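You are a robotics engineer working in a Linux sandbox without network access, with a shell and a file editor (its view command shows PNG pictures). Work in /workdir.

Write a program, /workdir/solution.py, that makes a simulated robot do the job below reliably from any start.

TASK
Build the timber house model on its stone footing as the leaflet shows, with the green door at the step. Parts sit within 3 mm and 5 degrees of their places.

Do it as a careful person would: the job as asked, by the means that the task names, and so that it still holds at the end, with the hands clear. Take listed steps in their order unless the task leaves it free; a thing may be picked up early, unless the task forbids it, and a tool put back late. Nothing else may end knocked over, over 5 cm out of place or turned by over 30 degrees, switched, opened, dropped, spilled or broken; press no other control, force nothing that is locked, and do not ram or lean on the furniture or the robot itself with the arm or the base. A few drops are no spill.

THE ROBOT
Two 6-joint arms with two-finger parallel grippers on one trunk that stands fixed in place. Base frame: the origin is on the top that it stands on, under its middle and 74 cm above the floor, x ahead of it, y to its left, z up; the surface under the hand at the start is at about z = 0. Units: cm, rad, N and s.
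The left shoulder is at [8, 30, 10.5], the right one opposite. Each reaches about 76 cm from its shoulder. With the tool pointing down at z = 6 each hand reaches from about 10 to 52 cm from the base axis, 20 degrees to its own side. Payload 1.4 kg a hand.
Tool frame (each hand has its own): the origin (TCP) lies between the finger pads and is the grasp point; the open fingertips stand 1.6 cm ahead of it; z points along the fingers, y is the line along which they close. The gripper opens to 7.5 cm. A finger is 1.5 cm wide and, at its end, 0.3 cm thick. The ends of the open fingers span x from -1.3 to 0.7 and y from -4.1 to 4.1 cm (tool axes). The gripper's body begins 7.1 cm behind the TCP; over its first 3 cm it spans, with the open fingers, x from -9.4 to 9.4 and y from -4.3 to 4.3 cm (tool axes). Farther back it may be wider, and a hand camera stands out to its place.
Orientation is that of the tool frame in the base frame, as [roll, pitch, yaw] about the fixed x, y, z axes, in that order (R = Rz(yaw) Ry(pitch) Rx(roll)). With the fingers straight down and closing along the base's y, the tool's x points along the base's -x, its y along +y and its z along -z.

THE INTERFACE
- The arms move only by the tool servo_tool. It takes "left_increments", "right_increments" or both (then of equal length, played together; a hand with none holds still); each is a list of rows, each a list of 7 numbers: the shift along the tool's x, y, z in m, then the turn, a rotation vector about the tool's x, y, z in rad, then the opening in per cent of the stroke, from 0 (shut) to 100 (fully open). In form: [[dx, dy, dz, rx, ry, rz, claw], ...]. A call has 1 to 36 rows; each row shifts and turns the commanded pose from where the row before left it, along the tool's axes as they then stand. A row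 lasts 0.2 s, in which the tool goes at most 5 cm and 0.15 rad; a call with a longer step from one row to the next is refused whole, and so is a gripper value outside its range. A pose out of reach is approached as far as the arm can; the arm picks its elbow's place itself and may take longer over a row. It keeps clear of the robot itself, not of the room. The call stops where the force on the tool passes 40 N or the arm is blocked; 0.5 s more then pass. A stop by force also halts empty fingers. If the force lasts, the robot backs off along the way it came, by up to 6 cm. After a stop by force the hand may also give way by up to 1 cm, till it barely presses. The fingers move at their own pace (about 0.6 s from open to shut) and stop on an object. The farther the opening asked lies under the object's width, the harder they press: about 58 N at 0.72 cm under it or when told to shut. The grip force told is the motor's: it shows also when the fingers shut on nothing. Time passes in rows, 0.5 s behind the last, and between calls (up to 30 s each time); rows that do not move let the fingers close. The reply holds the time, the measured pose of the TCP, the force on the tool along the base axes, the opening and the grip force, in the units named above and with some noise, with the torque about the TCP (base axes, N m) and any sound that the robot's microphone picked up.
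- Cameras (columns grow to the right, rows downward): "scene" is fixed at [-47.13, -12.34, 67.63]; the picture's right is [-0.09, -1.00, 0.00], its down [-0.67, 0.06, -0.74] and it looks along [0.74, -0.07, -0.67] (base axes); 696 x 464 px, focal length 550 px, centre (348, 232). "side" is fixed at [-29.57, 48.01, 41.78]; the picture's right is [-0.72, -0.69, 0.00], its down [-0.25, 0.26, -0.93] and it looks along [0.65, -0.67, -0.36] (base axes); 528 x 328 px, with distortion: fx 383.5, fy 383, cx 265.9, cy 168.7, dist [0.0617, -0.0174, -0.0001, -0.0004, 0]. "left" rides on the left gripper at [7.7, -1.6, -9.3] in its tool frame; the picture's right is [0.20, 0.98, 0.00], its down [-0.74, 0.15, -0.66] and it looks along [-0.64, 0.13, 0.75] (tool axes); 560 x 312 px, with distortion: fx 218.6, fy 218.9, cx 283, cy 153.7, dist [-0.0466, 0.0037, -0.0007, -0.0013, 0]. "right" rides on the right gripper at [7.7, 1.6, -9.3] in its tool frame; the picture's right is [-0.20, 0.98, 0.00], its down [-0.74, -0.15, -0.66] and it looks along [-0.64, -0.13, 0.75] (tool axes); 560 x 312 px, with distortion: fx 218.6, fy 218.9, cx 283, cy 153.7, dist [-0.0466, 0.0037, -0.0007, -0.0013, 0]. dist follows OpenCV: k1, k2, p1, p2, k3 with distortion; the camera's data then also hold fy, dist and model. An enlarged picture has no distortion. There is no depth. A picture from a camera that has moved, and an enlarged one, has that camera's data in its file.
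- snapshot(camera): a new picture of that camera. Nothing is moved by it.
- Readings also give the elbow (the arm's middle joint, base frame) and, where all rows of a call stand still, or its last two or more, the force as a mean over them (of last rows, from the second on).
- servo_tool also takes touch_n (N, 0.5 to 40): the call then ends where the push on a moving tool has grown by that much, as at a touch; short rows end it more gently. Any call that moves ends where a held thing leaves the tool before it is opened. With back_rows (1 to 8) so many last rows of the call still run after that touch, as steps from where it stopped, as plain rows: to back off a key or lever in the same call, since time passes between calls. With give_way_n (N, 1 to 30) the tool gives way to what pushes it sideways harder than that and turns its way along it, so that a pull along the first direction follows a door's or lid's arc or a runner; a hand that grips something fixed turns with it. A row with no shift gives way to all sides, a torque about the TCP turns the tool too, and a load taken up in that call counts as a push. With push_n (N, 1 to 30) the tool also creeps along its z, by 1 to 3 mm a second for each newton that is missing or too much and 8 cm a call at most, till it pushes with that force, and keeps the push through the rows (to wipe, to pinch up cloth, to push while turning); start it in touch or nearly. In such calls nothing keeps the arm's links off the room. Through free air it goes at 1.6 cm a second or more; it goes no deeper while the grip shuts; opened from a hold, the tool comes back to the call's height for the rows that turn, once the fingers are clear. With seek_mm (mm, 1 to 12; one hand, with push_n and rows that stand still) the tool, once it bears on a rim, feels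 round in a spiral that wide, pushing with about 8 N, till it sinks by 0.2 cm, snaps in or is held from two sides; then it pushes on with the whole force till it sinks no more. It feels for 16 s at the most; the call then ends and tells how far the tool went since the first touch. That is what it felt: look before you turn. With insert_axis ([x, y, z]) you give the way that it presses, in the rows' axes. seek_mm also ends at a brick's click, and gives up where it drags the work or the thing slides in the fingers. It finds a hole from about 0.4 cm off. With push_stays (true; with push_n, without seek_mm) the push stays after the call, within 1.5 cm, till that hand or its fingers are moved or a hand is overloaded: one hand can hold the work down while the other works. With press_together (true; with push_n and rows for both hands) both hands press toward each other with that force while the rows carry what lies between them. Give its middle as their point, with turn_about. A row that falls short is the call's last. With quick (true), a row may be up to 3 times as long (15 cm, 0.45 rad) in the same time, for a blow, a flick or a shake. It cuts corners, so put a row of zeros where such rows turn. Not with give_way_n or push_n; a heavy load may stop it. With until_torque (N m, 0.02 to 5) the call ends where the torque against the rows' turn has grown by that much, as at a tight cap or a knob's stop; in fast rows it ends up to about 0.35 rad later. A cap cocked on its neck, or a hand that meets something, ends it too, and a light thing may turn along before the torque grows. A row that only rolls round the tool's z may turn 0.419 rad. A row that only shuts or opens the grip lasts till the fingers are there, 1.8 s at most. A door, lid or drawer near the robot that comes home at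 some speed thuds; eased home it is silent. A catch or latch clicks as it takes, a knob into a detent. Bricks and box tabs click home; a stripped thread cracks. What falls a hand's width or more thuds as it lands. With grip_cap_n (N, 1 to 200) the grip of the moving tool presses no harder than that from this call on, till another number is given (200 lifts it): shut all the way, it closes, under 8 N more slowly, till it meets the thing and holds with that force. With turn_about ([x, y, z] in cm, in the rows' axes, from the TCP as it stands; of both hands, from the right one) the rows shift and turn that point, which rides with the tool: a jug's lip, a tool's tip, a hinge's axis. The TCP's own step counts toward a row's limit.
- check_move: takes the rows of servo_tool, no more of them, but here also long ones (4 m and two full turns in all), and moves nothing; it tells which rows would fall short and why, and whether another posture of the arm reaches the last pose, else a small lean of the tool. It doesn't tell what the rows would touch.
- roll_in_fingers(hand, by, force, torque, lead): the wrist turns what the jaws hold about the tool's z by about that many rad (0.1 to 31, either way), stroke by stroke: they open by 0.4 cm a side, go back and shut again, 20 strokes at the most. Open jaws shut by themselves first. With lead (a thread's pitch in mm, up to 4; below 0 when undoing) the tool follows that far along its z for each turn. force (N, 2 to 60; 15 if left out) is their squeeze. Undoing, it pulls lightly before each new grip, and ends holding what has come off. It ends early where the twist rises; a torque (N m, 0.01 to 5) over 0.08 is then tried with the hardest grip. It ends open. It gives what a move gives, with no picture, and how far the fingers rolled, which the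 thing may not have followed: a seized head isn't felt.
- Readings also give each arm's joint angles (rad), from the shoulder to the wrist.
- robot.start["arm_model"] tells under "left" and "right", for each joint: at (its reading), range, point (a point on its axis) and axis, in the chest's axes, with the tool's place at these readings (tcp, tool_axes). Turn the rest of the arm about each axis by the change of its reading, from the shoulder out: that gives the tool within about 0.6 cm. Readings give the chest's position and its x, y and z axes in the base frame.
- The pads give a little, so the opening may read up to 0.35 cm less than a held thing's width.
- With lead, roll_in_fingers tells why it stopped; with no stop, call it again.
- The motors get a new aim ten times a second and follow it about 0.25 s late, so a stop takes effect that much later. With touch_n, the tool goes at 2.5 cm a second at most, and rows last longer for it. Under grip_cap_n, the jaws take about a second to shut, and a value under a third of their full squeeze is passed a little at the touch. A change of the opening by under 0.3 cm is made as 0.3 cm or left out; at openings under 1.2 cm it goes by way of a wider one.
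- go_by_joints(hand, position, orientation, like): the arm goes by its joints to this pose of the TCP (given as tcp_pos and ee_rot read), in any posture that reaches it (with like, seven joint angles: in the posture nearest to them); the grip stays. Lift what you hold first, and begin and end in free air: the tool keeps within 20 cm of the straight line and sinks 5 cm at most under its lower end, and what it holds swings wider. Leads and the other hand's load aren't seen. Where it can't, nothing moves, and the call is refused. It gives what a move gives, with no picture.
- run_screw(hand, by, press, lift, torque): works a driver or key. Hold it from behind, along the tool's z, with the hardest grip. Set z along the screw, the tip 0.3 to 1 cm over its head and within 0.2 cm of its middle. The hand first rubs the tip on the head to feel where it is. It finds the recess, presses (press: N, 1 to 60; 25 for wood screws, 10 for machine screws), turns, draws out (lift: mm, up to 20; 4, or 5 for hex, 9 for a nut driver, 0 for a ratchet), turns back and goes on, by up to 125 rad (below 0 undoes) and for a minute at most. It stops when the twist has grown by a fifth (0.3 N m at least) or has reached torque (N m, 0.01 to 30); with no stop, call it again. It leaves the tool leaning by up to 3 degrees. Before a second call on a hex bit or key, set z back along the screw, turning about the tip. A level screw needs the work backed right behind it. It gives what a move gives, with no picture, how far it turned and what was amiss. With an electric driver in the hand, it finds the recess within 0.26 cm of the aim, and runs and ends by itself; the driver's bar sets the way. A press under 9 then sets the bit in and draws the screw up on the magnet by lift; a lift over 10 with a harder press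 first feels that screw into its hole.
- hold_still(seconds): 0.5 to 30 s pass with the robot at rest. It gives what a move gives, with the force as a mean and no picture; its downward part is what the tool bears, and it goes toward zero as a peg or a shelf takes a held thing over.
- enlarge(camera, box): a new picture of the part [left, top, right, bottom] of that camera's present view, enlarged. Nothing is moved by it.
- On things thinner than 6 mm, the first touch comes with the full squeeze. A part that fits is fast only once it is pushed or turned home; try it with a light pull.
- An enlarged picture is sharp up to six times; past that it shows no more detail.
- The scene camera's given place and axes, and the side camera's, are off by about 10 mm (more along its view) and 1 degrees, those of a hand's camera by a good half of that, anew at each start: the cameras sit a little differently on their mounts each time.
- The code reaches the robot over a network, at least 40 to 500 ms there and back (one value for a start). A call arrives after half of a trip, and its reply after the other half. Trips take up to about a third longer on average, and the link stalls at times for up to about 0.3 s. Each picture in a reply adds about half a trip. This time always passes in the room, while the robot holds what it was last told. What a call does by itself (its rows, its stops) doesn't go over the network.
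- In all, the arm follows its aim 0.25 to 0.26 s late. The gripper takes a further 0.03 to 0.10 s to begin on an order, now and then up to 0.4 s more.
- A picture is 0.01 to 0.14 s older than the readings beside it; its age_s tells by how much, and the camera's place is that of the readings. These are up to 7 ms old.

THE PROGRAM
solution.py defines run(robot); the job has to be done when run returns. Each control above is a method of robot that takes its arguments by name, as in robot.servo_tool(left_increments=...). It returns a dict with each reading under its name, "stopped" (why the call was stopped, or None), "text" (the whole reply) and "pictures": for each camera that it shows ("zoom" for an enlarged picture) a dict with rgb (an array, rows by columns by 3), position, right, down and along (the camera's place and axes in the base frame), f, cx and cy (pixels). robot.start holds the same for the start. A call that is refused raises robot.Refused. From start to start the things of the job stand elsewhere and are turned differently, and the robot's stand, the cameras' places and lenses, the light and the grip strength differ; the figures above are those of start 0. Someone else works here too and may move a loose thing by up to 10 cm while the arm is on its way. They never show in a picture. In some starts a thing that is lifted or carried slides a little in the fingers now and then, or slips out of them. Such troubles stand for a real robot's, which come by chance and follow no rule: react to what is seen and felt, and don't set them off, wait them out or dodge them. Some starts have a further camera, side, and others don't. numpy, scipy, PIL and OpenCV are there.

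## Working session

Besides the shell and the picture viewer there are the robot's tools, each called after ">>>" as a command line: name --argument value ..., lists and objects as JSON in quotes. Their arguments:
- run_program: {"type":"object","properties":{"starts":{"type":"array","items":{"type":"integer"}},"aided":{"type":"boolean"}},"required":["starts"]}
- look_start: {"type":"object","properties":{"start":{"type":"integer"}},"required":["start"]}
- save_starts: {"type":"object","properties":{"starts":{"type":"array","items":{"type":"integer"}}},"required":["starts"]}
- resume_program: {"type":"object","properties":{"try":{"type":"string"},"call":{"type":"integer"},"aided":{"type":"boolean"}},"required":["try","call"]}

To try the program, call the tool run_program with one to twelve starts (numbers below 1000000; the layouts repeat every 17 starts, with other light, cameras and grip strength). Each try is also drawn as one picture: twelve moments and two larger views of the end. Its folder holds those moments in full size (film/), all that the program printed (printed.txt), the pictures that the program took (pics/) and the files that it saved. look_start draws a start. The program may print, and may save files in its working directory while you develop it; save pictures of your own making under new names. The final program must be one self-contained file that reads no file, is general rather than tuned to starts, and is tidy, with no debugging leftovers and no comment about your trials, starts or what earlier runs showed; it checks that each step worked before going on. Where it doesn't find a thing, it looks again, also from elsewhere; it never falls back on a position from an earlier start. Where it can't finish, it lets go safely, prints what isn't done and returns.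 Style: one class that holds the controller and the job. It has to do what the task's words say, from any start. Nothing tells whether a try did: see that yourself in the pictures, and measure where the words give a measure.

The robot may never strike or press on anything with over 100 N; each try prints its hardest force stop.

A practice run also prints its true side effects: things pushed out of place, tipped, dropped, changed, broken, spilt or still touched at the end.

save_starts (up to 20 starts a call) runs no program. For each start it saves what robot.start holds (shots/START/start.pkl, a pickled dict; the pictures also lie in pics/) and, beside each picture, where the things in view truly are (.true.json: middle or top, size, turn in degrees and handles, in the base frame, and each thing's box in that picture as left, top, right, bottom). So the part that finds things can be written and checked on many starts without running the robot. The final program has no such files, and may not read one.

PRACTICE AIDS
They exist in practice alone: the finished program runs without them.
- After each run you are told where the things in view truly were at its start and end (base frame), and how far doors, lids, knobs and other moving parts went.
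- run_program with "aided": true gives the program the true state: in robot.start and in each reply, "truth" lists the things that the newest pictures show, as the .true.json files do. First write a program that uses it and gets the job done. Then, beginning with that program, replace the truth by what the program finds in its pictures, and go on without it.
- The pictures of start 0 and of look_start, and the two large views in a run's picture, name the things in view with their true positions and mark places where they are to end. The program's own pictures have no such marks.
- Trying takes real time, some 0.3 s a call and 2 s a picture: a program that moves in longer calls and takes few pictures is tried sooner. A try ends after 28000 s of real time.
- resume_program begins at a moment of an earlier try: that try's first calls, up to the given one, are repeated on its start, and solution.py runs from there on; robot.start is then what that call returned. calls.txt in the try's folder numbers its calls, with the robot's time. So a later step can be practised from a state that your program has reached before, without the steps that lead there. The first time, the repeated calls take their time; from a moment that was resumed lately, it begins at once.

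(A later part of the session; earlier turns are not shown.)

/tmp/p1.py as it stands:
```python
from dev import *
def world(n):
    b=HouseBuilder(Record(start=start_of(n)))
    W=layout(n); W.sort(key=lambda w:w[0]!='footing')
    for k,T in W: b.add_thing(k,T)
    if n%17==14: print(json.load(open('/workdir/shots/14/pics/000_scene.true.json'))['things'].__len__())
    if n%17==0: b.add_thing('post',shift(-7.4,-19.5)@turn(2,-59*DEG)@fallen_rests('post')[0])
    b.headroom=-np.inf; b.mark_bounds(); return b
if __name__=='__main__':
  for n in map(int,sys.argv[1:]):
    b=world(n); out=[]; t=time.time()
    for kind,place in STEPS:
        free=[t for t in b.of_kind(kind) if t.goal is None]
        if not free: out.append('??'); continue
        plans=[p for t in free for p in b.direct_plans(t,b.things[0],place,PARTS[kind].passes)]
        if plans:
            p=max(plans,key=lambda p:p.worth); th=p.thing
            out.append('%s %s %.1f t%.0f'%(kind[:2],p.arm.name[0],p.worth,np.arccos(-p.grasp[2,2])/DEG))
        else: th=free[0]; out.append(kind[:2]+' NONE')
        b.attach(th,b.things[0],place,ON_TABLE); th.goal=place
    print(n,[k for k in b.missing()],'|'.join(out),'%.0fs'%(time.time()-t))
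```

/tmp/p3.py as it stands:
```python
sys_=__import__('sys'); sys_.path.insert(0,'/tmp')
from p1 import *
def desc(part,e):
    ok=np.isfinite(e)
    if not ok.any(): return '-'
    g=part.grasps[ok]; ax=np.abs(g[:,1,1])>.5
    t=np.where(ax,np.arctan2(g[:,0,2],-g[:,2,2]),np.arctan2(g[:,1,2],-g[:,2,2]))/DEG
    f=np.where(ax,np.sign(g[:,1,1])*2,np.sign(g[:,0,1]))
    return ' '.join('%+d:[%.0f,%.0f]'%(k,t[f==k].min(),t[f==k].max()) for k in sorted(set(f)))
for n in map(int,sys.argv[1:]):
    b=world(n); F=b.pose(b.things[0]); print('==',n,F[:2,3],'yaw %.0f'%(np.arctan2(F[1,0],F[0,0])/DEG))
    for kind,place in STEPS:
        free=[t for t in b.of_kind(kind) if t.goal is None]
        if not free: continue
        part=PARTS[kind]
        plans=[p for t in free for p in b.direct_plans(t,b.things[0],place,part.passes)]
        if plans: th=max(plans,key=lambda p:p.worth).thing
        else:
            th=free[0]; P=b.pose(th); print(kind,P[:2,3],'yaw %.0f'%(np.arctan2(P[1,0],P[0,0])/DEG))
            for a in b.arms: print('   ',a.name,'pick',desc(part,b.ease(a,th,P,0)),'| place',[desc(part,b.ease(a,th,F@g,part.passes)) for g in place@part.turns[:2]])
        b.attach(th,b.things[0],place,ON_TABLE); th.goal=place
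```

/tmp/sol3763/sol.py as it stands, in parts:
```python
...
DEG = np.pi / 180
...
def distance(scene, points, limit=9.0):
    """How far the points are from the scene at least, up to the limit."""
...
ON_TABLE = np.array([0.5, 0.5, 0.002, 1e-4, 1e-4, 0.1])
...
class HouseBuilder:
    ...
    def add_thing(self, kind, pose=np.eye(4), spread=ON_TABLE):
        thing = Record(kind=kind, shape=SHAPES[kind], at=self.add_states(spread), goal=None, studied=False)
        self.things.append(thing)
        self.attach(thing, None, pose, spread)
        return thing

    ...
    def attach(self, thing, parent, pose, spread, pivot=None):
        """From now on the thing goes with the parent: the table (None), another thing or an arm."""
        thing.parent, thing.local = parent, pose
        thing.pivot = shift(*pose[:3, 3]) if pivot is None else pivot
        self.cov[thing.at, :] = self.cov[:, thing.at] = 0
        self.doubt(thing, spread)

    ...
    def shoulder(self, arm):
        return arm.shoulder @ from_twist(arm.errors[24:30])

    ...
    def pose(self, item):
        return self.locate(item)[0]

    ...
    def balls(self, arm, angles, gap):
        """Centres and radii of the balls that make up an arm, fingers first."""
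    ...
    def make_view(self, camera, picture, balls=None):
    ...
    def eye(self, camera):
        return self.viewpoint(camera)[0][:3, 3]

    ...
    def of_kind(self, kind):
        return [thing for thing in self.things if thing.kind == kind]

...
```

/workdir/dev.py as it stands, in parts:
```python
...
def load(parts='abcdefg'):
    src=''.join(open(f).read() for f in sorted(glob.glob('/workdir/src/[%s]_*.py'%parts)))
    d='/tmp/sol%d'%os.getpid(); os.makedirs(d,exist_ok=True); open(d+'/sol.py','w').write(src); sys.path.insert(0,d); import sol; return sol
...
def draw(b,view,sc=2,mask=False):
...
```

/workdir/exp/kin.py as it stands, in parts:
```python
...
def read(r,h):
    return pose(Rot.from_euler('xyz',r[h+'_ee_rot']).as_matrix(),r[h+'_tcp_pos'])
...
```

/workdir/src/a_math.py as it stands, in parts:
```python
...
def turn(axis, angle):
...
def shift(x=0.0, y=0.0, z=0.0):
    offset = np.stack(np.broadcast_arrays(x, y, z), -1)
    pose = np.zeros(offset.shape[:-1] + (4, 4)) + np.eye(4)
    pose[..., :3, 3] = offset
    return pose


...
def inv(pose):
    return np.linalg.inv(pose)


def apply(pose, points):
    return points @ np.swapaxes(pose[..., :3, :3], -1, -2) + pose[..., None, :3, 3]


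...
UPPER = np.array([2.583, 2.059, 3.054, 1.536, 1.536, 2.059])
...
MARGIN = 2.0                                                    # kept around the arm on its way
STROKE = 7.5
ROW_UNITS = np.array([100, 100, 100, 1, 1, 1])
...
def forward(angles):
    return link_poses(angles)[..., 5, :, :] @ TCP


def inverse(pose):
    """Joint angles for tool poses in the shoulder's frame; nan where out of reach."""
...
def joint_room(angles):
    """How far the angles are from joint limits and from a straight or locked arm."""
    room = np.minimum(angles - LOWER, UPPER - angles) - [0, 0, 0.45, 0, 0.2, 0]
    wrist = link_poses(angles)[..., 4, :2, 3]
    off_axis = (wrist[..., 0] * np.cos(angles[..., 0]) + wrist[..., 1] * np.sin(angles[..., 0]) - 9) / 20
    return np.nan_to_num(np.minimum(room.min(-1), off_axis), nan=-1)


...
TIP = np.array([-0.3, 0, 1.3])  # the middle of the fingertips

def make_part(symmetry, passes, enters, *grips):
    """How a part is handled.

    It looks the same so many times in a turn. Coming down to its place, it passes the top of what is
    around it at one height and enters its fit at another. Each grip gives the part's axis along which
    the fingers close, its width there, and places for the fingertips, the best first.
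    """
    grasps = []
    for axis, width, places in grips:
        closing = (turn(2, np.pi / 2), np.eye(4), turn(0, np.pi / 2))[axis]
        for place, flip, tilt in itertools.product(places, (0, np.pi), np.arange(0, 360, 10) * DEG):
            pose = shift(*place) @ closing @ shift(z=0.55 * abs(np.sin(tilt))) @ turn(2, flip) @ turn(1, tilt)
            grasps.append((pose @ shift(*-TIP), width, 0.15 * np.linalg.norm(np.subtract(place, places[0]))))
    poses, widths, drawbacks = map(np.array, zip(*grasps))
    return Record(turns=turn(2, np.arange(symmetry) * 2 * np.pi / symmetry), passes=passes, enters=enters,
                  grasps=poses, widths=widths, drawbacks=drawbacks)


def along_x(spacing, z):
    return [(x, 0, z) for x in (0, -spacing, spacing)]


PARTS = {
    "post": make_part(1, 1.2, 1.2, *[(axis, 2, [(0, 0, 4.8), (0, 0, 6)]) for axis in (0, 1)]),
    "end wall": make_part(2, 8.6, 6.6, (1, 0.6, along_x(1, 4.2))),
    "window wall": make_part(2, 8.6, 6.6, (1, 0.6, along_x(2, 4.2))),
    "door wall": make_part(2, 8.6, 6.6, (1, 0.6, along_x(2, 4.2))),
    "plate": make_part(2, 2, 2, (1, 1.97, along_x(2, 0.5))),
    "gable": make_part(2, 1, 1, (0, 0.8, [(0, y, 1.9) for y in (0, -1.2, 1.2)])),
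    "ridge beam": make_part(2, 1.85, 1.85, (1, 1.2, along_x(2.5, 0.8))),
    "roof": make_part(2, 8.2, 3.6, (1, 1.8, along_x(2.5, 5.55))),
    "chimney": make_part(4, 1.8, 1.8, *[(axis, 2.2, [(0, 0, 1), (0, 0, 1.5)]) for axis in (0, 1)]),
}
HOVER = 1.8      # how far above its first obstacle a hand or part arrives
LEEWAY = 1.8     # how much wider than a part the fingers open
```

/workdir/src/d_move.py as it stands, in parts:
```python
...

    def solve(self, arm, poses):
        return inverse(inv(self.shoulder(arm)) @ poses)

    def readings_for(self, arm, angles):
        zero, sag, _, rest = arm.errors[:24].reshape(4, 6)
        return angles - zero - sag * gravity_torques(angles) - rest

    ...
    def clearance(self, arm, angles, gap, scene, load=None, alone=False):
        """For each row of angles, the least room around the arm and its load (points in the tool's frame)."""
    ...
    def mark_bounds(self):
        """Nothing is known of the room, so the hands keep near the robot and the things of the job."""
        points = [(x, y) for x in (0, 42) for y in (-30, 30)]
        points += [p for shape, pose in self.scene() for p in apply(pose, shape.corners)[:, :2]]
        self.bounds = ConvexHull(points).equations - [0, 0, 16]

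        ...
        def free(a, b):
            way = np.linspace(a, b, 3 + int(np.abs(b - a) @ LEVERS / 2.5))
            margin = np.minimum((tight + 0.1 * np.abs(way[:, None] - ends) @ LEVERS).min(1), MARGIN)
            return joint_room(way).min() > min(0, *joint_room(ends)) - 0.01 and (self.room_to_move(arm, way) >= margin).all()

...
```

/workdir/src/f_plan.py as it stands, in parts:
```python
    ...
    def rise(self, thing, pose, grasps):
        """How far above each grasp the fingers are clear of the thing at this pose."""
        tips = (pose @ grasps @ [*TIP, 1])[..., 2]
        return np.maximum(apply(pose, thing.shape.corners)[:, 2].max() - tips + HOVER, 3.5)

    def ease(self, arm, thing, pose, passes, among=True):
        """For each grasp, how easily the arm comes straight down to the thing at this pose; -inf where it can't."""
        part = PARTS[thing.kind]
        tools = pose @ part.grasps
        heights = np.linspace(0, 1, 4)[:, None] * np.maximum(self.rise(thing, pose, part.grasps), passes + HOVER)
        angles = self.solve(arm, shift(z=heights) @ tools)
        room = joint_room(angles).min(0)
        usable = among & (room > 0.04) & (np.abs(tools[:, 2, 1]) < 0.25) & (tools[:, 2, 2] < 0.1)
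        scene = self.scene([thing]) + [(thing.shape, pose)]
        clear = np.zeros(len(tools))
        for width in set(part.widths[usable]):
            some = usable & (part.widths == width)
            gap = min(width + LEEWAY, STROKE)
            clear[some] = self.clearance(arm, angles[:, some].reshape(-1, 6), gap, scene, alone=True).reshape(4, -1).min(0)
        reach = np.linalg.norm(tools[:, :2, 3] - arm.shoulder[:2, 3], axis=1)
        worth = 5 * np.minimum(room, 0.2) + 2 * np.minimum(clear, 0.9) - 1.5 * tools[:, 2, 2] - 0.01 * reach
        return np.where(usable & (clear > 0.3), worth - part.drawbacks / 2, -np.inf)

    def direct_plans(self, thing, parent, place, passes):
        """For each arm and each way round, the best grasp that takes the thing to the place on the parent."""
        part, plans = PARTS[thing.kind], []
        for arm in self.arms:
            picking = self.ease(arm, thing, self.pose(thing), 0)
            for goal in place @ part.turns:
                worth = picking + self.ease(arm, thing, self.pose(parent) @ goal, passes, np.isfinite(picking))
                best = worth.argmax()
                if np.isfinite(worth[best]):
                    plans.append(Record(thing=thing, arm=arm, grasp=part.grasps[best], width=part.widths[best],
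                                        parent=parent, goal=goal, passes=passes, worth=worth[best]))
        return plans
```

```bash
cd /workdir && python3 - <<'EOF'
s=open('src/d_move.py').read()
a=s.index('    def solve('); b=s.index('    def readings_for')
s=s[:a]+'''    def solve(self, arm, poses, pivot=TIP):
        """Angles for tool poses. Where the wrist does not bend so far, the tool leans out about the pivot."""
        poses = inv(self.shoulder(arm)) @ poses
        for _ in range(7):
            angles = inverse(poses)
            excess = np.nan_to_num(self.readings_for(arm, angles)[..., 3] - UPPER[3] + 0.05).clip(0)
            if excess.max() < 1e-3:
                break
            hinge = shift(*np.moveaxis(poses @ [*pivot, 1], -1, 0)[:3]) @ turn(2, np.nan_to_num(angles[..., 0]))
            poses = hinge @ turn(1, -0.7 * excess) @ inv(hinge) @ poses
        return angles

'''+s[b:]
open('src/d_move.py','w').write(s)
s=open('src/a_math.py').read()
s=s.replace('''def along_x(spacing, z):
    return [(x, 0, z) for x in (0, -spacing, spacing)]
''','''def along_x(offsets, *heights):
    return [(x, 0, z) for z in heights for offset in (0, *offsets) for x in {offset, -offset}]
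''')
s=s.replace("along_x(1, 4.2)","along_x([1], 4.2, 2.8)").replace("along_x(2, 4.2)","along_x([2.5], 4.2, 2.4)").replace("along_x(2, 0.5)","along_x([2, 4], 0.5)").replace("along_x(2.5, 0.8)","along_x([2, 4], 0.8)").replace("along_x(2.5, 5.55)","along_x([2.5, 5, 7], 5.55)")
s=s.replace("[(0, 0, 4.8), (0, 0, 6)]","along_x([], 4.8, 6)").replace("[(0, 0, 1), (0, 0, 1.5)]","along_x([], 1, 1.5)")
open('src/a_math.py','w').write(s)
s=open('src/f_plan.py').read()
a=s.index('    def ease('); b=s.index('    def direct_plans')
s=s[:a]+'''    def ease(self, arm, thing, pose, fitting, among=True):
        """For each grasp, how easily the arm comes straight down to the thing at this pose; -inf where it can't.

        Fitting, the thing comes down with the hand into its place on the house.
        """
        part = PARTS[thing.kind]
        tools = pose @ part.grasps
        usable = np.flatnonzero(among & (np.abs(tools[:, 2, 1]) < 0.25) & (tools[:, 2, 2] < 0.1))
        tools = tools[usable]
        top = np.maximum(self.rise(thing, pose, part.grasps[usable]), fitting * (part.passes + HOVER))
        heights = np.linspace(0, 1, 4)[:, None] * top
        heights[1] = part.enters + 0.4 if fitting else 1.5
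        angles = self.solve(arm, shift(z=heights) @ tools) if len(usable) else np.zeros((4, 0, 6))
        lean = np.linalg.norm((self.shoulder(arm) @ forward(angles) - tools)[..., :3, :3], axis=(2, 3)) / np.sqrt(2)
        room = joint_room(self.readings_for(arm, angles)).min(0)
        reached = (room > 0.03) & (lean[:2].max(0) < 0.02) & (lean[3] < 0.35)
        scene = self.scene([thing]) + [(thing.shape, pose)]
        clear = np.zeros(len(tools))
        for width in set(part.widths[usable[reached]]):
            some = reached & (part.widths[usable] == width)
            clear[some] = self.clearance(arm, angles[:, some].reshape(-1, 6), min(width + LEEWAY, STROKE), scene,
                                         alone=True).reshape(4, -1).min(0)
        reach = np.linalg.norm(tools[:, :2, 3] - arm.shoulder[:2, 3], axis=1)
        worth = np.full(len(part.grasps), -np.inf)
        worth[usable] = np.where(clear > 0.3, 5 * np.minimum(room, 0.2) + 2 * np.minimum(clear, 0.9) - 3 * lean[3]
                                 - 1.5 * tools[:, 2, 2] - 0.01 * reach, -np.inf)
        return worth - part.drawbacks / 2

'''+s[b:]
s=s.replace("self.pose(thing), 0)","self.pose(thing), False)").replace("@ goal, passes, np","@ goal, True, np")
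open('src/f_plan.py','w').write(s)
EOF
sed -i 's/F@g,part.passes/F@g,True/' /tmp/p3.py
./py /tmp/p1.py 0 1 2 3 4 5 6 7 8 9 10 11 12 13 14 15 16; ./py /tmp/p3.py 0 2 3 5 6 7 9 11 12 13 14 15
```

```text
0 ['leaflet'] po r 8.1 t10|po r 7.6 t10|po r 5.8 t30|po NONE|wi l 7.5 t30|en r 7.8 t20|en NONE|do r 6.8 t10|pl r 7.8 t10|pl r 7.8 t10|ga r 5.7 t10|ga r 5.5 t20|ri r 6.8 t10|ro NONE|ch r 7.5 t30 3s
1 ['leaflet'] po l 8.0 t10|po l 6.8 t10|po l 7.9 t10|po l 6.9 t10|wi l 6.9 t30|en l 7.8 t20|en l 7.7 t20|do l 7.5 t30|pl l 7.6 t10|pl l 7.3 t10|ga l 5.5 t20|ga l 5.4 t20|ri l 6.8 t40|ro l 4.5 t60|ch l 7.0 t30 3s
2 ['leaflet'] po l 8.0 t10|po l 7.6 t10|po l 7.7 t10|po l 6.4 t0|wi l 7.5 t30|en l 7.8 t20|en l 7.7 t20|do l 7.6 t20|pl l 7.7 t20|pl l 7.5 t10|ga l 5.5 t20|ga l 5.3 t20|ri l 7.1 t30|ro r 5.4 t60|ch NONE 3s
3 ['leaflet'] po l 7.9 t20|po l 7.4 t0|po l 8.0 t20|po l 7.8 t10|wi l 6.9 t0|en l 7.8 t20|en l 7.7 t20|do l 7.0 t10|pl l 7.2 t10|pl l 6.9 t20|ga l 5.4 t20|ga l 5.0 t20|ri r 6.7 t40|ro r 5.6 t50|ch l 7.4 t30 3s
4 ['leaflet'] po l 8.0 t10|po l 7.4 t20|po l 8.1 t10|po l 7.3 t10|wi l 7.0 t30|en l 7.8 t20|en l 7.6 t20|do l 7.5 t30|pl l 6.9 t20|pl l 7.4 t10|ga l 5.4 t20|ga r 4.6 t40|ri l 6.9 t40|ro l 4.3 t60|ch l 7.3 t30 3s
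5 ['leaflet'] po l 8.0 t10|po l 7.7 t20|po l 7.9 t10|po l 7.7 t10|wi l 7.0 t30|en l 7.8 t20|en l 7.7 t20|do l 7.5 t30|pl l 7.7 t10|pl l 5.4 t0|ga l 5.5 t20|ga l 5.3 t20|ri l 6.7 t20|ro r 5.8 t50|ch l 7.2 t30 3s
6 ['leaflet'] po l 7.8 t10|po l 7.6 t10|po l 7.8 t10|po l 7.3 t10|wi l 5.7 t10|en l 7.7 t20|en l 7.7 t20|do l 6.8 t10|pl l 6.8 t0|pl l 5.8 t10|ga l 5.4 t20|ga l 5.3 t20|ri NONE|ro r 5.6 t50|ch NONE 2s
7 ['leaflet'] po l 8.0 t10|po l 6.5 t10|po l 8.0 t10|po l 7.9 t10|wi l 7.3 t30|en l 7.8 t20|en l 7.7 t20|do l 7.5 t30|pl l 7.9 t10|pl l 7.5 t10|ga l 5.5 t10|ga l 5.2 t20|ri l 6.9 t30|ro l 5.0 t50|ch l 6.9 t40 3s
8 ['leaflet'] po l 8.0 t10|po l 7.2 t20|po l 8.0 t10|po NONE|wi l 7.1 t30|en l 7.7 t20|en l 7.6 t20|do l 7.4 t30|pl l 7.7 t10|pl l 7.4 t10|ga l 5.5 t20|ga r 4.6 t40|ri l 6.7 t20|ro r 4.8 t60|ch l 7.2 t30 3s
9 ['leaflet'] po l 8.0 t10|po l 7.5 t10|po l 8.0 t10|po r 6.7 t30|wi l 7.6 t20|en l 7.8 t20|en l 7.2 t30|do l 7.7 t20|pl l 7.4 t10|pl l 7.0 t20|ga l 5.5 t20|ga l 5.0 t30|ri l 7.4 t30|ro r 3.4 t60|ch l 7.0 t40 4s
10 ['leaflet'] po l 8.1 t10|po l 7.5 t10|po l 8.0 t10|po l 7.6 t10|wi l 7.7 t20|en l 7.6 t20|en l 6.9 t20|do l 7.7 t20|pl l 7.5 t10|pl l 7.4 t10|ga l 5.5 t20|ga l 4.8 t30|ri l 7.4 t30|ro l 5.5 t50|ch l 7.3 t30 4s
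11 ['leaflet'] po l 7.3 t10|po l 7.1 t0|po l 7.6 t10|po r 5.8 t60|wi l 6.5 t20|en l 7.7 t20|en l 7.7 t20|do l 6.9 t10|pl l 6.7 t0|pl l 6.1 t20|ga l 5.4 t20|ga l 5.4 t20|ri r 6.6 t40|ro NONE|ch NONE 4s
12 ['leaflet'] po l 7.4 t10|po l 7.3 t20|po l 8.0 t10|po l 8.0 t10|wi l 6.5 t30|en l 7.7 t20|en l 7.6 t20|do l 6.9 t20|pl l 7.0 t10|pl l 7.5 t10|ga l 5.4 t20|ga l 5.0 t30|ri l 6.3 t30|ro r 5.4 t60|ch l 7.3 t30 4s
13 ['leaflet'] po l 7.9 t10|po l 7.3 t10|po l 8.1 t10|po l 7.5 t10|wi l 6.7 t0|en l 7.7 t20|en l 7.7 t20|do l 6.9 t10|pl l 6.6 t10|pl l 6.2 t10|ga l 5.4 t20|ga l 5.4 t20|ri l 6.5 t20|ro r 4.7 t60|ch NONE 4s
16
14 ['chimney'] po r 7.6 t10|po r 7.8 t10|po r 8.0 t20|po r 6.9 t10|wi l 7.5 t30|en r 7.8 t20|en NONE|do r 7.1 t20|pl r 7.8 t10|pl r 7.9 t10|ga r 5.6 t10|ga r 5.5 t20|ri r 6.8 t10|ro NONE|?? 5s
15 ['leaflet'] po r 7.2 t30|po r 7.3 t30|po r 7.5 t20|po r 6.5 t50|wi l 6.6 t40|en l 7.2 t30|en NONE|do l 7.4 t30|pl r 7.0 t20|pl r 7.0 t20|ga r 5.0 t30|ga r 5.5 t20|ri r 6.8 t30|ro r 6.2 t40|ch r 6.9 t40 3s
16 ['leaflet'] po l 7.8 t10|po l 7.4 t20|po l 8.0 t10|po l 7.5 t10|wi l 7.4 t30|en l 7.7 t20|en l 7.6 t20|do l 7.6 t20|pl l 7.1 t20|pl l 7.0 t10|ga l 5.4 t20|ga l 5.2 t20|ri l 7.1 t30|ro l 5.4 t60|ch l 7.3 t30 4s
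== 0 [ 26.8 -14.1] yaw -40
post [ -3.2  -16.98] yaw -59
    left pick +1:[-130,-120] | place ['-']
    right pick -1:[-100,-80] +1:[-130,-100] | place ['-1:[-10,0] +1:[-20,30] +2:[-10,40]']
end wall [ 6.3 10.3] yaw 48
    left pick -2:[-40,-0] +2:[-20,-10] | place ['-', '-']
    right pick +2:[-10,0] | place ['+2:[0,40]', '-2:[-40,-0]']
roof [ 67.1 -28.9] yaw -39
    left pick - | place ['+2:[30,90]', '-2:[-90,-30]']
    right pick +2:[40,60] | place ['-2:[30,30] +2:[30,30]', '-2:[-30,-30] +2:[-30,-30]']
== 2 [33. 16.] yaw -82
chimney [ 35.1 -26. ] yaw -111
    left pick - | place ['-2:[20,50] -1:[20,80] +2:[20,70]', '-1:[-50,-20] +1:[-70,-20] +2:[20,80]']
    right pick -2:[-40,40] -1:[-20,40] +2:[-40,0] | place ['-2:[-80,-50] -1:[60,90]', '-1:[50,80] +2:[60,90]']
== 3 [35.  16.6] yaw -105
== 5 [35.6 12.7] yaw -93
== 6 [38.3 15.4] yaw -111
ridge beam [28.9 -8.5] yaw -90
    left pick +2:[-10,40] | place ['-', '-']
    right pick -2:[-40,30] +2:[-30,-10] | place ['-2:[-70,-40]', '+2:[40,70]']
chimney [ 29.1 -26.9] yaw -125
    left pick - | place ['-1:[20,70]', '+2:[20,70]']
    right pick -2:[-40,40] -1:[-40,30] +2:[-20,-20] | place ['-2:[-80,-50]', '-1:[50,80]']
== 7 [33.9 15.8] yaw -86
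== 9 [35.6 14.9] yaw -67
== 11 [39.2 13.1] yaw -100
roof [ 48.5 -24. ] yaw -80
    left pick +2:[50,60] | place ['-2:[30,30]', '+2:[-30,-30]']
    right pick -2:[-40,40] +2:[-30,50] | place ['-2:[-90,-50]', '+2:[50,90]']
chimney [ 36.2 -27.2] yaw -60
    left pick - | place ['-1:[20,80]', '+2:[20,80]']
    right pick -2:[-10,40] -1:[-20,40] +2:[-40,40] | place ['-2:[-80,-50] +1:[60,70]', '-2:[60,70] -1:[50,80]']
== 12 [40.8 14.6] yaw -95
== 13 [37.9 17.7] yaw -98
chimney [ 32.7 -25.9] yaw -124
    left pick - | place ['-1:[20,70]', '+2:[20,70]']
    right pick -2:[-40,30] -1:[-30,40] +2:[-30,-20] | place ['-2:[-80,-50]', '-1:[50,80]']
16
== 14 [ 30.2 -13. ] yaw -36
end wall [8.5 8.9] yaw 38
    left pick -2:[-60,-0] +2:[-60,0] | place ['-', '-']
    right pick +2:[-10,0] | place ['+2:[0,40]', '-2:[-40,-0]']
roof [ 66.8 -29.8] yaw -49
    left pick - | place ['+2:[30,90]', '-2:[-90,-30]']
    right pick - | place ['-2:[20,30] +2:[30,50]', '-2:[-50,-30] +2:[-30,-20]']
== 15 [40.3 -2.6] yaw -90
end wall [39.7 14.9] yaw -13
    left pick +2:[-10,50] | place ['-', '-']
    right pick -2:[50,60] | place ['+2:[10,40]', '-2:[-40,-10]']
```

```bash
cd /workdir && cat > /tmp/p2.py <<'EOF'
sys_=__import__('sys'); sys_.path.insert(0,'/tmp')
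from p1 import *
b=world(14)
print([(t.kind,b.pose(t)[:2,3].round(0).tolist()) for t in b.things])
for kind in ['roof']:
    th=b.of_kind(kind)[0]; part=PARTS[kind]; pose=b.pose(th); arm=b.arms[1]
    tools=pose@part.grasps; ang=b.solve(arm,tools); room=joint_room(ang)
    ok=(room>.03)&(tools[:,2,2]<0)
    c,r=b.balls(arm,ang[ok],part.widths[0]+1.8); r=r+.5*(np.arange(len(r))>=76)
    for i,k in enumerate(np.flatnonzero(ok)):
        d=[(distance([s],c[i])-r) for s in b.scene()]; j=np.argmin([x.min() for x in d])
        print((part.grasps[k]@[*TIP,1])[:3],'%.0f'%(np.arccos(-tools[k,2,2])/DEG),ang[k],b.things[j].kind,'%.2f'%d[j].min(),d[j].argmin())
EOF
./py /tmp/p2.py | head -40
```

```text
16
[('footing', [30.0, -13.0]), ('post', [12.0, -19.0]), ('post', [2.0, -9.0]), ('post', [1.0, -18.0]), ('post', [-2.0, -12.0]), ('window wall', [12.0, 5.0]), ('end wall', [15.0, 0.0]), ('end wall', [8.0, 9.0]), ('door wall', [5.0, 13.0]), ('plate', [26.0, -46.0]), ('plate', [29.0, -34.0]), ('gable', [43.0, -22.0]), ('gable', [49.0, -29.0]), ('ridge beam', [43.0, -37.0]), ('roof', [67.0, -30.0]), ('leaflet', [49.0, 0.0]), ('rack', [10.0, 7.0])]
[0.   0.   6.09] 80 [ 0.26  0.88  1.42 -0.34  1.08  0.34] leaflet -1.90 76
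[0.   0.   6.07] 70 [0.23 0.87 1.24 0.14 0.98 0.58] leaflet -1.77 99
[0.   0.   6.03] 60 [0.2  0.93 0.98 0.53 0.85 0.72] leaflet -0.84 99
[0.   0.   5.97] 50 [0.16 1.1  0.56 0.93 0.71 0.8 ] leaflet -2.06 76
[2.5  0.   6.09] 80 [ 0.21  0.92  1.35 -0.33  1.04  0.31] roof -0.68 90
[2.5  0.   6.07] 70 [0.19 0.92 1.15 0.14 0.95 0.53] leaflet -0.63 76
[2.5  0.   6.03] 60 [0.16 1.   0.86 0.55 0.82 0.68] leaflet -0.91 76
[-2.5   0.    6.09] 80 [ 0.3   0.84  1.49 -0.32  1.12  0.38] leaflet -2.05 76
[-2.5   0.    6.07] 70 [0.27 0.83 1.3  0.16 1.01 0.63] leaflet -1.70 99
[-2.5   0.    6.03] 60 [0.24 0.88 1.07 0.53 0.88 0.77] leaflet -0.91 99
[-2.5   0.    5.97] 50 [0.2  1.   0.75 0.88 0.73 0.85] leaflet -1.99 76
[-5.    0.    6.09] 80 [ 0.35  0.8   1.54 -0.3   1.16  0.43] leaflet -2.05 76
[-5.    0.    6.07] 70 [0.32 0.8  1.35 0.19 1.05 0.69] leaflet -1.64 92
[-5.    0.    6.03] 60 [0.28 0.84 1.14 0.55 0.9  0.83] leaflet -1.33 92
[-5.    0.    5.97] 50 [0.24 0.93 0.87 0.86 0.75 0.9 ] leaflet -1.91 76
[5.   0.   6.09] 80 [ 0.17  0.97  1.26 -0.32  1.    0.28] roof -2.10 97
[5.   0.   6.07] 70 [0.15 0.98 1.05 0.15 0.91 0.5 ] roof -1.59 98
[5.   0.   6.03] 60 [0.12 1.09 0.7  0.59 0.8  0.64] roof -1.85 76
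[-7.    0.    6.09] 80 [ 0.38  0.78  1.57 -0.26  1.2   0.48] leaflet -2.14 88
[-7.    0.    6.07] 70 [0.36 0.77 1.38 0.23 1.07 0.74] leaflet -2.13 76
[-7.    0.    6.03] 60 [0.32 0.81 1.18 0.57 0.92 0.88] leaflet -2.66 76
[-7.    0.    5.97] 50 [0.28 0.89 0.94 0.85 0.76 0.94] leaflet -2.77 76
[-7.   0.   5.9] 40 [0.23 1.04 0.58 1.16 0.6  0.97] leaflet -2.38 76
[7.   0.   6.09] 80 [ 0.14  1.02  1.18 -0.3   0.97  0.26] roof -2.10 97
[7.   0.   6.07] 70 [0.12 1.04 0.95 0.17 0.89 0.47] roof -1.69 98
```

View /workdir/shots/14/pics/000_scene.png

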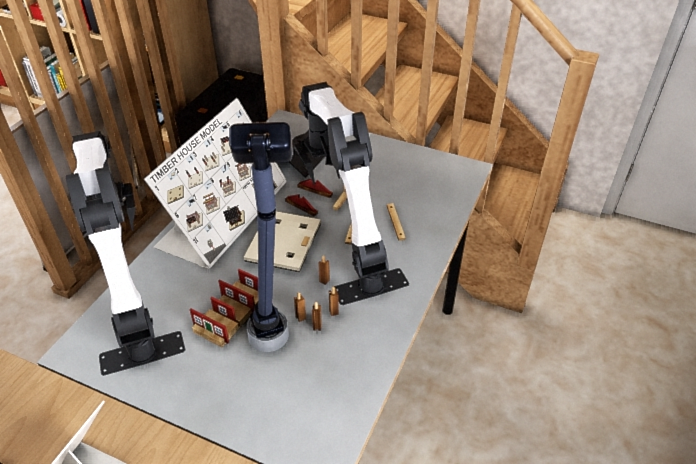

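```bash
cd /workdir && python3 - <<'EOF'
import json,glob
for n in range(21):
    for f in glob.glob(f'shots/{n}/pics/*.true.json'):
        T=json.load(open(f))['things']
        L=[t for t in T if 'leaflet' in t['name']]; F=[t for t in T if 'footing' in t['name']]
        if L: print(n,L[0]['centre'],L[0]['size'],L[0]['yaw'],F[0]['centre'],F[0]['yaw']); break
EOF
cat > /tmp/p4.py <<'EOF'
sys_=__import__('sys'); sys_.path.insert(0,'/tmp')
from p1 import *
b=world(14); v=b.make_view(b.cameras['scene'],b.cameras['scene'].lens); cv2.imwrite('v/a.png',draw(b,v,2)[100:700,150:900])
EOF
./py /tmp/p4.py; tail -5 runs/014_start48/printed.txt; grep -i leaflet runs/014_start48/printed.txt | tail
```

```text
14 [48.7, 0.1, 13.3] [42.0, 19.3, 26.5] -47.0 [30.2, -13.0, 1.3] -36.0
16
[np.float64(0.29), np.float64(0.28), np.float64(0.26), np.float64(0.26), np.float64(0.26)] ['right', 'right', 'left', 'left', 'scene'] [True, True, True, True, True]
[] [] []
[] [] []
cpu 16.932546369
```

View /workdir/v/a.png

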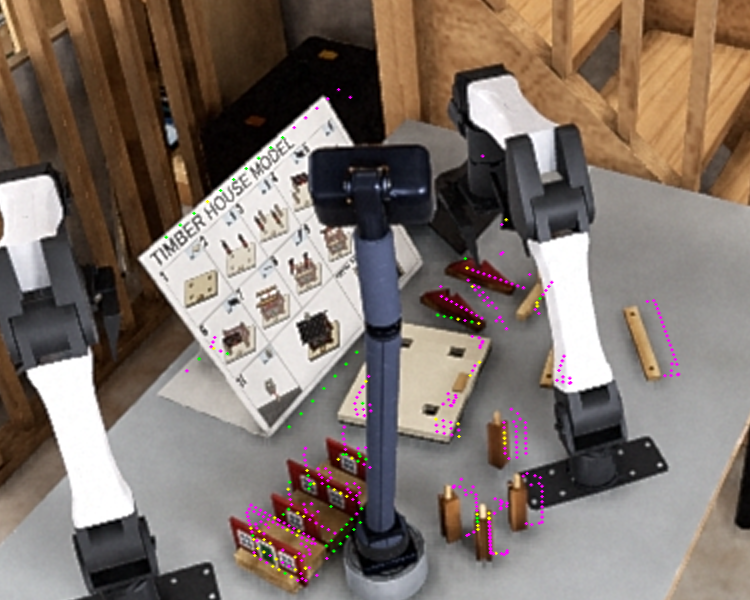

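```bash
cd /workdir && python3 - <<'EOF'
s=open('src/a_math.py').read()
a=s.index('def make_part('); b=s.index('def along_x')
s=s[:a]+'''def make_part(symmetry, passes, enters, *grips, skews=(0,)):
    """How a part is handled.

    It looks the same so many times in a turn. Coming down to its place, it passes the top of what is
    around it at one height and enters its fit at another. Each grip gives the part's axis along which
    the fingers close, its width there, and places for the fingertips, the best first.
    """
    grasps = []
    for axis, width, places in grips:
        closing = (turn(2, np.pi / 2), np.eye(4), turn(0, np.pi / 2))[axis]
        for place, skew, flip, tilt in itertools.product(places, skews, (0, 180), np.arange(0, 360, 7.5) * DEG):
            pose = shift(*place) @ closing @ shift(z=0.55 * abs(np.sin(tilt))) @ turn(2, (flip + skew) * DEG)
            drawback = 0.08 * np.linalg.norm(np.subtract(place, places[0])) + 0.1 * abs(skew)
            grasps.append((pose @ turn(1, tilt) @ shift(*-TIP), width, drawback, skew == 0))
    poses, widths, drawbacks, square = map(np.array, zip(*grasps))
    return Record(turns=turn(2, np.arange(symmetry) * 2 * np.pi / symmetry), passes=passes, enters=enters,
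                  grasps=poses, widths=widths, drawbacks=drawbacks, square=square)


'''+s[b:]
s=s.replace("along_x([2.5, 5, 7], 5.55)))","along_x([2.5, 5], 5.55)), skews=(0, -15, 15))")
open('src/a_math.py','w').write(s)
EOF
cat > src/f_plan.py <<'EOF'

    # ------------------------------------------------------------ choosing grasps

    def rise(self, thing, pose, grasps):
        """How far above each grasp the fingers are clear of the thing at this pose."""
        tips = (pose @ grasps @ [*TIP, 1])[..., 2]
        return np.maximum(apply(pose, thing.shape.corners)[:, 2].max() - tips + HOVER, 3.5)

    def ease(self, arm, thing, pose, fitting=False, among=True):
        """For each grasp, how easily the arm comes straight down to the thing at this pose; -inf where it can't.

        Fitting, the thing comes down with the hand into its place on the house.
        """
        part = PARTS[thing.kind]
        tools, worth = pose @ part.grasps, np.full(len(part.grasps), -np.inf)
        usable = among & (np.abs(tools[:, 2, 1]) < 0.25) & (tools[:, 2, 2] < 0.1) & (part.square | (not fitting))
        usable = np.flatnonzero(usable)
        usable = usable[joint_room(inverse(inv(self.shoulder(arm)) @ tools[usable])) > -0.1]
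        if not len(usable):
            return worth
        tools = tools[usable]
        top = np.maximum(self.rise(thing, pose, part.grasps[usable]), fitting * (part.passes + HOVER))
        heights = np.linspace(0, 1, 4)[:, None] * top
        heights[1] = part.enters + 0.4 if fitting else 1.5
        angles = self.solve(arm, shift(z=heights) @ tools)
        lean = np.linalg.norm((self.shoulder(arm) @ forward(angles) - tools)[..., :3, :3], axis=(2, 3)) / np.sqrt(2)
        room = joint_room(self.readings_for(arm, angles)).min(0)
        reached = (room > 0.03) & (lean[:2].max(0) < 0.02) & (lean[3] < 0.35)
        scene = self.scene([thing]) + [(thing.shape, pose)]
        clear = np.zeros(len(tools))
        for width in set(part.widths[usable[reached]]):
            some = reached & (part.widths[usable] == width)
            clear[some] = self.clearance(arm, angles[:, some].reshape(-1, 6), min(width + LEEWAY, STROKE), scene,
                                         alone=True).reshape(4, -1).min(0)
        reach = np.linalg.norm(tools[:, :2, 3] - arm.shoulder[:2, 3], axis=1)
        worth[usable] = np.where(clear > 0.3, 5 * np.minimum(room, 0.2) + 2 * np.minimum(clear, 0.9) - 3 * lean[3]
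                                 - 1.5 * tools[:, 2, 2] - 0.01 * reach, -np.inf)
        return worth - part.drawbacks

    def eases(self, thing, pose, fitting=False):
        return np.concatenate([self.ease(arm, thing, pose, fitting) for arm in self.arms])

    def make_plan(self, thing, worths, parent, goal):
        part, best = PARTS[thing.kind], worths.argmax()
        arm, grasp = divmod(best, len(part.grasps))
        return Record(thing=thing, arm=self.arms[arm], grasp=part.grasps[grasp], width=part.widths[grasp],
                      parent=parent, goal=goal, worth=worths[best])

    def free_spots(self, thing, count):
        """Poses for a thing on free parts of the table: upright, or as it lies now."""
        lying = shift(*-self.pose(thing)[:2, 3]) @ self.pose(thing)
        rests = [np.eye(4)] if lying[2, 2] > 0.95 else [np.eye(4), lying]
        x, y, yaw = self.random.uniform([0, -50, 0], [55, 50, 2 * np.pi], (40 * count, 3)).T
        spots = shift(x, y) @ turn(2, yaw) @ np.resize(rests, (len(x), 4, 4))
        points = apply(spots, thing.shape.skin[::3])
        inside = (points[..., :2] @ self.bounds[:, :2].T + self.bounds[:, 2] < -OVERHANG).all((1, 2))
        near = np.abs(np.hypot(x - 6, 30 - np.abs(y)) - 33) < 13
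        spots, points = spots[inside & near], points[inside & near]
        to_mast = np.linalg.norm(points[..., :2], axis=-1).min(1) - 8
        room = np.minimum(distance(self.scene([thing]), points).min(1), to_mast)
        return spots[np.argsort(-np.minimum(room, 5) + self.random.random(len(room)))][:count]

    def choose(self, things, place):
        """The next move that brings one of the things to its place, or to a spot from where it gets there."""
        footing, sample = self.things[0], things[0]
        goals = place @ PARTS[sample.kind].turns
        picks = [self.eases(thing, self.pose(thing)) for thing in things]
        fits = [[self.eases(thing, self.pose(footing) @ goal, True) for goal in goals] for thing in things]
        plans = [self.make_plan(thing, pick + fit, footing, goal)
                 for thing, pick, own in zip(things, picks, fits) for fit, goal in zip(own, goals)]
        for count in (0, 30, 100):
            for thing, pick, own in zip(things, picks, fits):
                if count and np.isfinite(pick).any():
                    spots = self.free_spots(thing, count)
                    stops = np.array([self.eases(thing, spot) for spot in spots])
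                    onward = (stops + np.max(own, axis=0)).max(1)
                    further = np.array([((stops + stop).max(1) + onward).max() for stop in stops]) - 12
                    plans += [self.make_plan(thing, pick + stop + rest - 12, None, spot)
                              for spot, stop, rest in zip(spots, stops, np.maximum(onward, further))]
            best = max(plans, key=lambda plan: plan.worth)
            if np.isfinite(best.worth):
                return best
        raise RuntimeError(f"no grasp brings the {sample.kind} to its place")
EOF
python3 - <<'EOF'
s=open('/workdir/src/a_math.py').read()
s=s.replace("STROKE = 7.5","OVERHANG = 16                                                   # how far the hands go beyond the things\nSTROKE = 7.5")
open('/workdir/src/a_math.py','w').write(s)
s=open('/workdir/src/d_move.py').read()
s=s.replace("[0, 0, 16]","[0, 0, OVERHANG]")
open('/workdir/src/d_move.py','w').write(s)
s=open('/tmp/p1.py').read()
a=s.index("        plans=[p for t in free"); b=s.index("        b.attach(th")
s=s[:a]+'''        for k in range(4):
            try: p=b.choose(free,place)
            except RuntimeError: out.append(kind[:2]+' NONE'); th=free[0]; break
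            th=p.thing; out.append('%s %s %.1f t%.0f'%(kind[:2] if p.parent else kind[:2].upper()+str(p.goal[:2,3].round(0)),p.arm.name[0],p.worth,np.arccos(-(b.pose(th)@p.grasp)[2,2])/DEG))
            if p.parent: break
            b.attach(th,None,p.goal,ON_TABLE)
'''+s[b:]
s=s.replace("if n%17==14: print(json.load(open('/workdir/shots/14/pics/000_scene.true.json'))['things'].__len__())","if n%17==14: b.add_thing('chimney',shift(56,-46))")
open('/tmp/p1.py','w').write(s)
EOF
./py /tmp/p1.py 0 2 6 8 11 13 14 15
```

```text
0 ['leaflet'] po r 8.0 t15|po r 7.6 t7|po r 6.3 t38|PO[36.  8.] r -1.9 t8|PO[36. 20.] l -0.0 t38|po r 6.1 t45|wi l 7.5 t30|en r 7.6 t23|EN[21. 15.] l 3.6 t8|en r 7.4 t23|do r 6.9 t15|pl r 7.8 t7|pl r 7.8 t7|ga r 5.7 t15|ga r 5.6 t15|ri r 6.8 t8|RO[39.  7.] r -0.1 t52|ro l 6.2 t45|ch r 7.5 t23 20s
2 ['leaflet'] po l 8.0 t15|po l 7.7 t15|po l 7.7 t7|po r 6.4 t52|wi l 7.5 t30|en l 7.6 t23|en l 7.5 t23|do l 7.7 t23|pl l 7.8 t15|pl l 7.6 t8|ga l 5.6 t15|ga l 5.3 t23|ri l 7.2 t38|ro r 5.4 t60|CH[15. -9.] r 3.5 t0|ch l 7.4 t30 11s
6 ['leaflet'] po l 7.8 t15|po l 7.7 t15|po l 7.8 t15|po l 7.4 t8|wi l 5.7 t8|en l 7.5 t23|en l 7.5 t23|do l 6.9 t8|pl l 6.8 t0|pl r 5.8 t30|ga l 5.6 t15|ga l 5.3 t23|ri r 6.0 t45|ro r 5.8 t52|ch l 6.7 t45 7s
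8 ['leaflet'] po l 8.0 t8|po l 7.5 t15|po l 8.0 t8|PO[20. 14.] l 3.7 t0|po l 7.9 t8|wi l 7.2 t38|en l 7.5 t23|en l 7.4 t23|do l 7.5 t23|pl l 7.6 t7|pl l 7.4 t8|ga l 5.6 t15|ga r 4.7 t38|ri l 6.8 t23|ro l 5.0 t52|ch l 7.2 t30 9s
11 ['leaflet'] po l 7.2 t8|po l 7.2 t15|po l 8.0 t8|po r 6.2 t52|wi l 6.5 t30|en l 7.5 t23|en l 7.4 t23|do l 6.9 t15|pl l 6.7 t0|pl l 6.0 t23|ga l 5.5 t15|ga l 5.3 t23|ri r 6.9 t45|RO[ 22. -14.] r 0.9 t7|ro r 5.7 t52|ch l 6.6 t45 18s
13 ['leaflet'] po l 7.9 t15|po l 7.2 t7|po l 8.1 t8|po l 7.6 t7|wi l 6.7 t0|en l 7.5 t23|en l 7.5 t23|do l 6.9 t8|pl l 6.6 t8|pl l 6.2 t15|ga l 5.6 t15|ga l 5.5 t15|ri l 6.5 t23|ro r 4.7 t60|ch l 6.7 t45 6s
14 [] po r 7.6 t15|po r 7.4 t15|po r 8.1 t15|po r 7.0 t7|wi l 7.5 t30|en r 7.6 t23|EN[18. 10.] l 3.6 t8|en r 7.4 t23|do r 7.1 t15|pl r 7.8 t15|pl r 7.9 t7|ga r 5.7 t15|ga r 5.6 t15|ri r 6.8 t15|RO[ 37. -38.] r -5.2 t45|ro r 5.6 t22|ch r 7.4 t23 16s
15 ['leaflet'] po r 7.2 t30|po r 7.3 t30|po l 7.6 t15|po r 6.4 t52|wi l 6.5 t38|en l 7.2 t30|EN[15. -1.] l 3.4 t8|en r 7.5 t23|do l 7.4 t30|pl r 7.0 t22|pl r 7.0 t15|ga r 5.0 t30|ga r 5.4 t23|ri r 6.8 t30|ro r 6.3 t38|ch r 7.2 t38 12s
```

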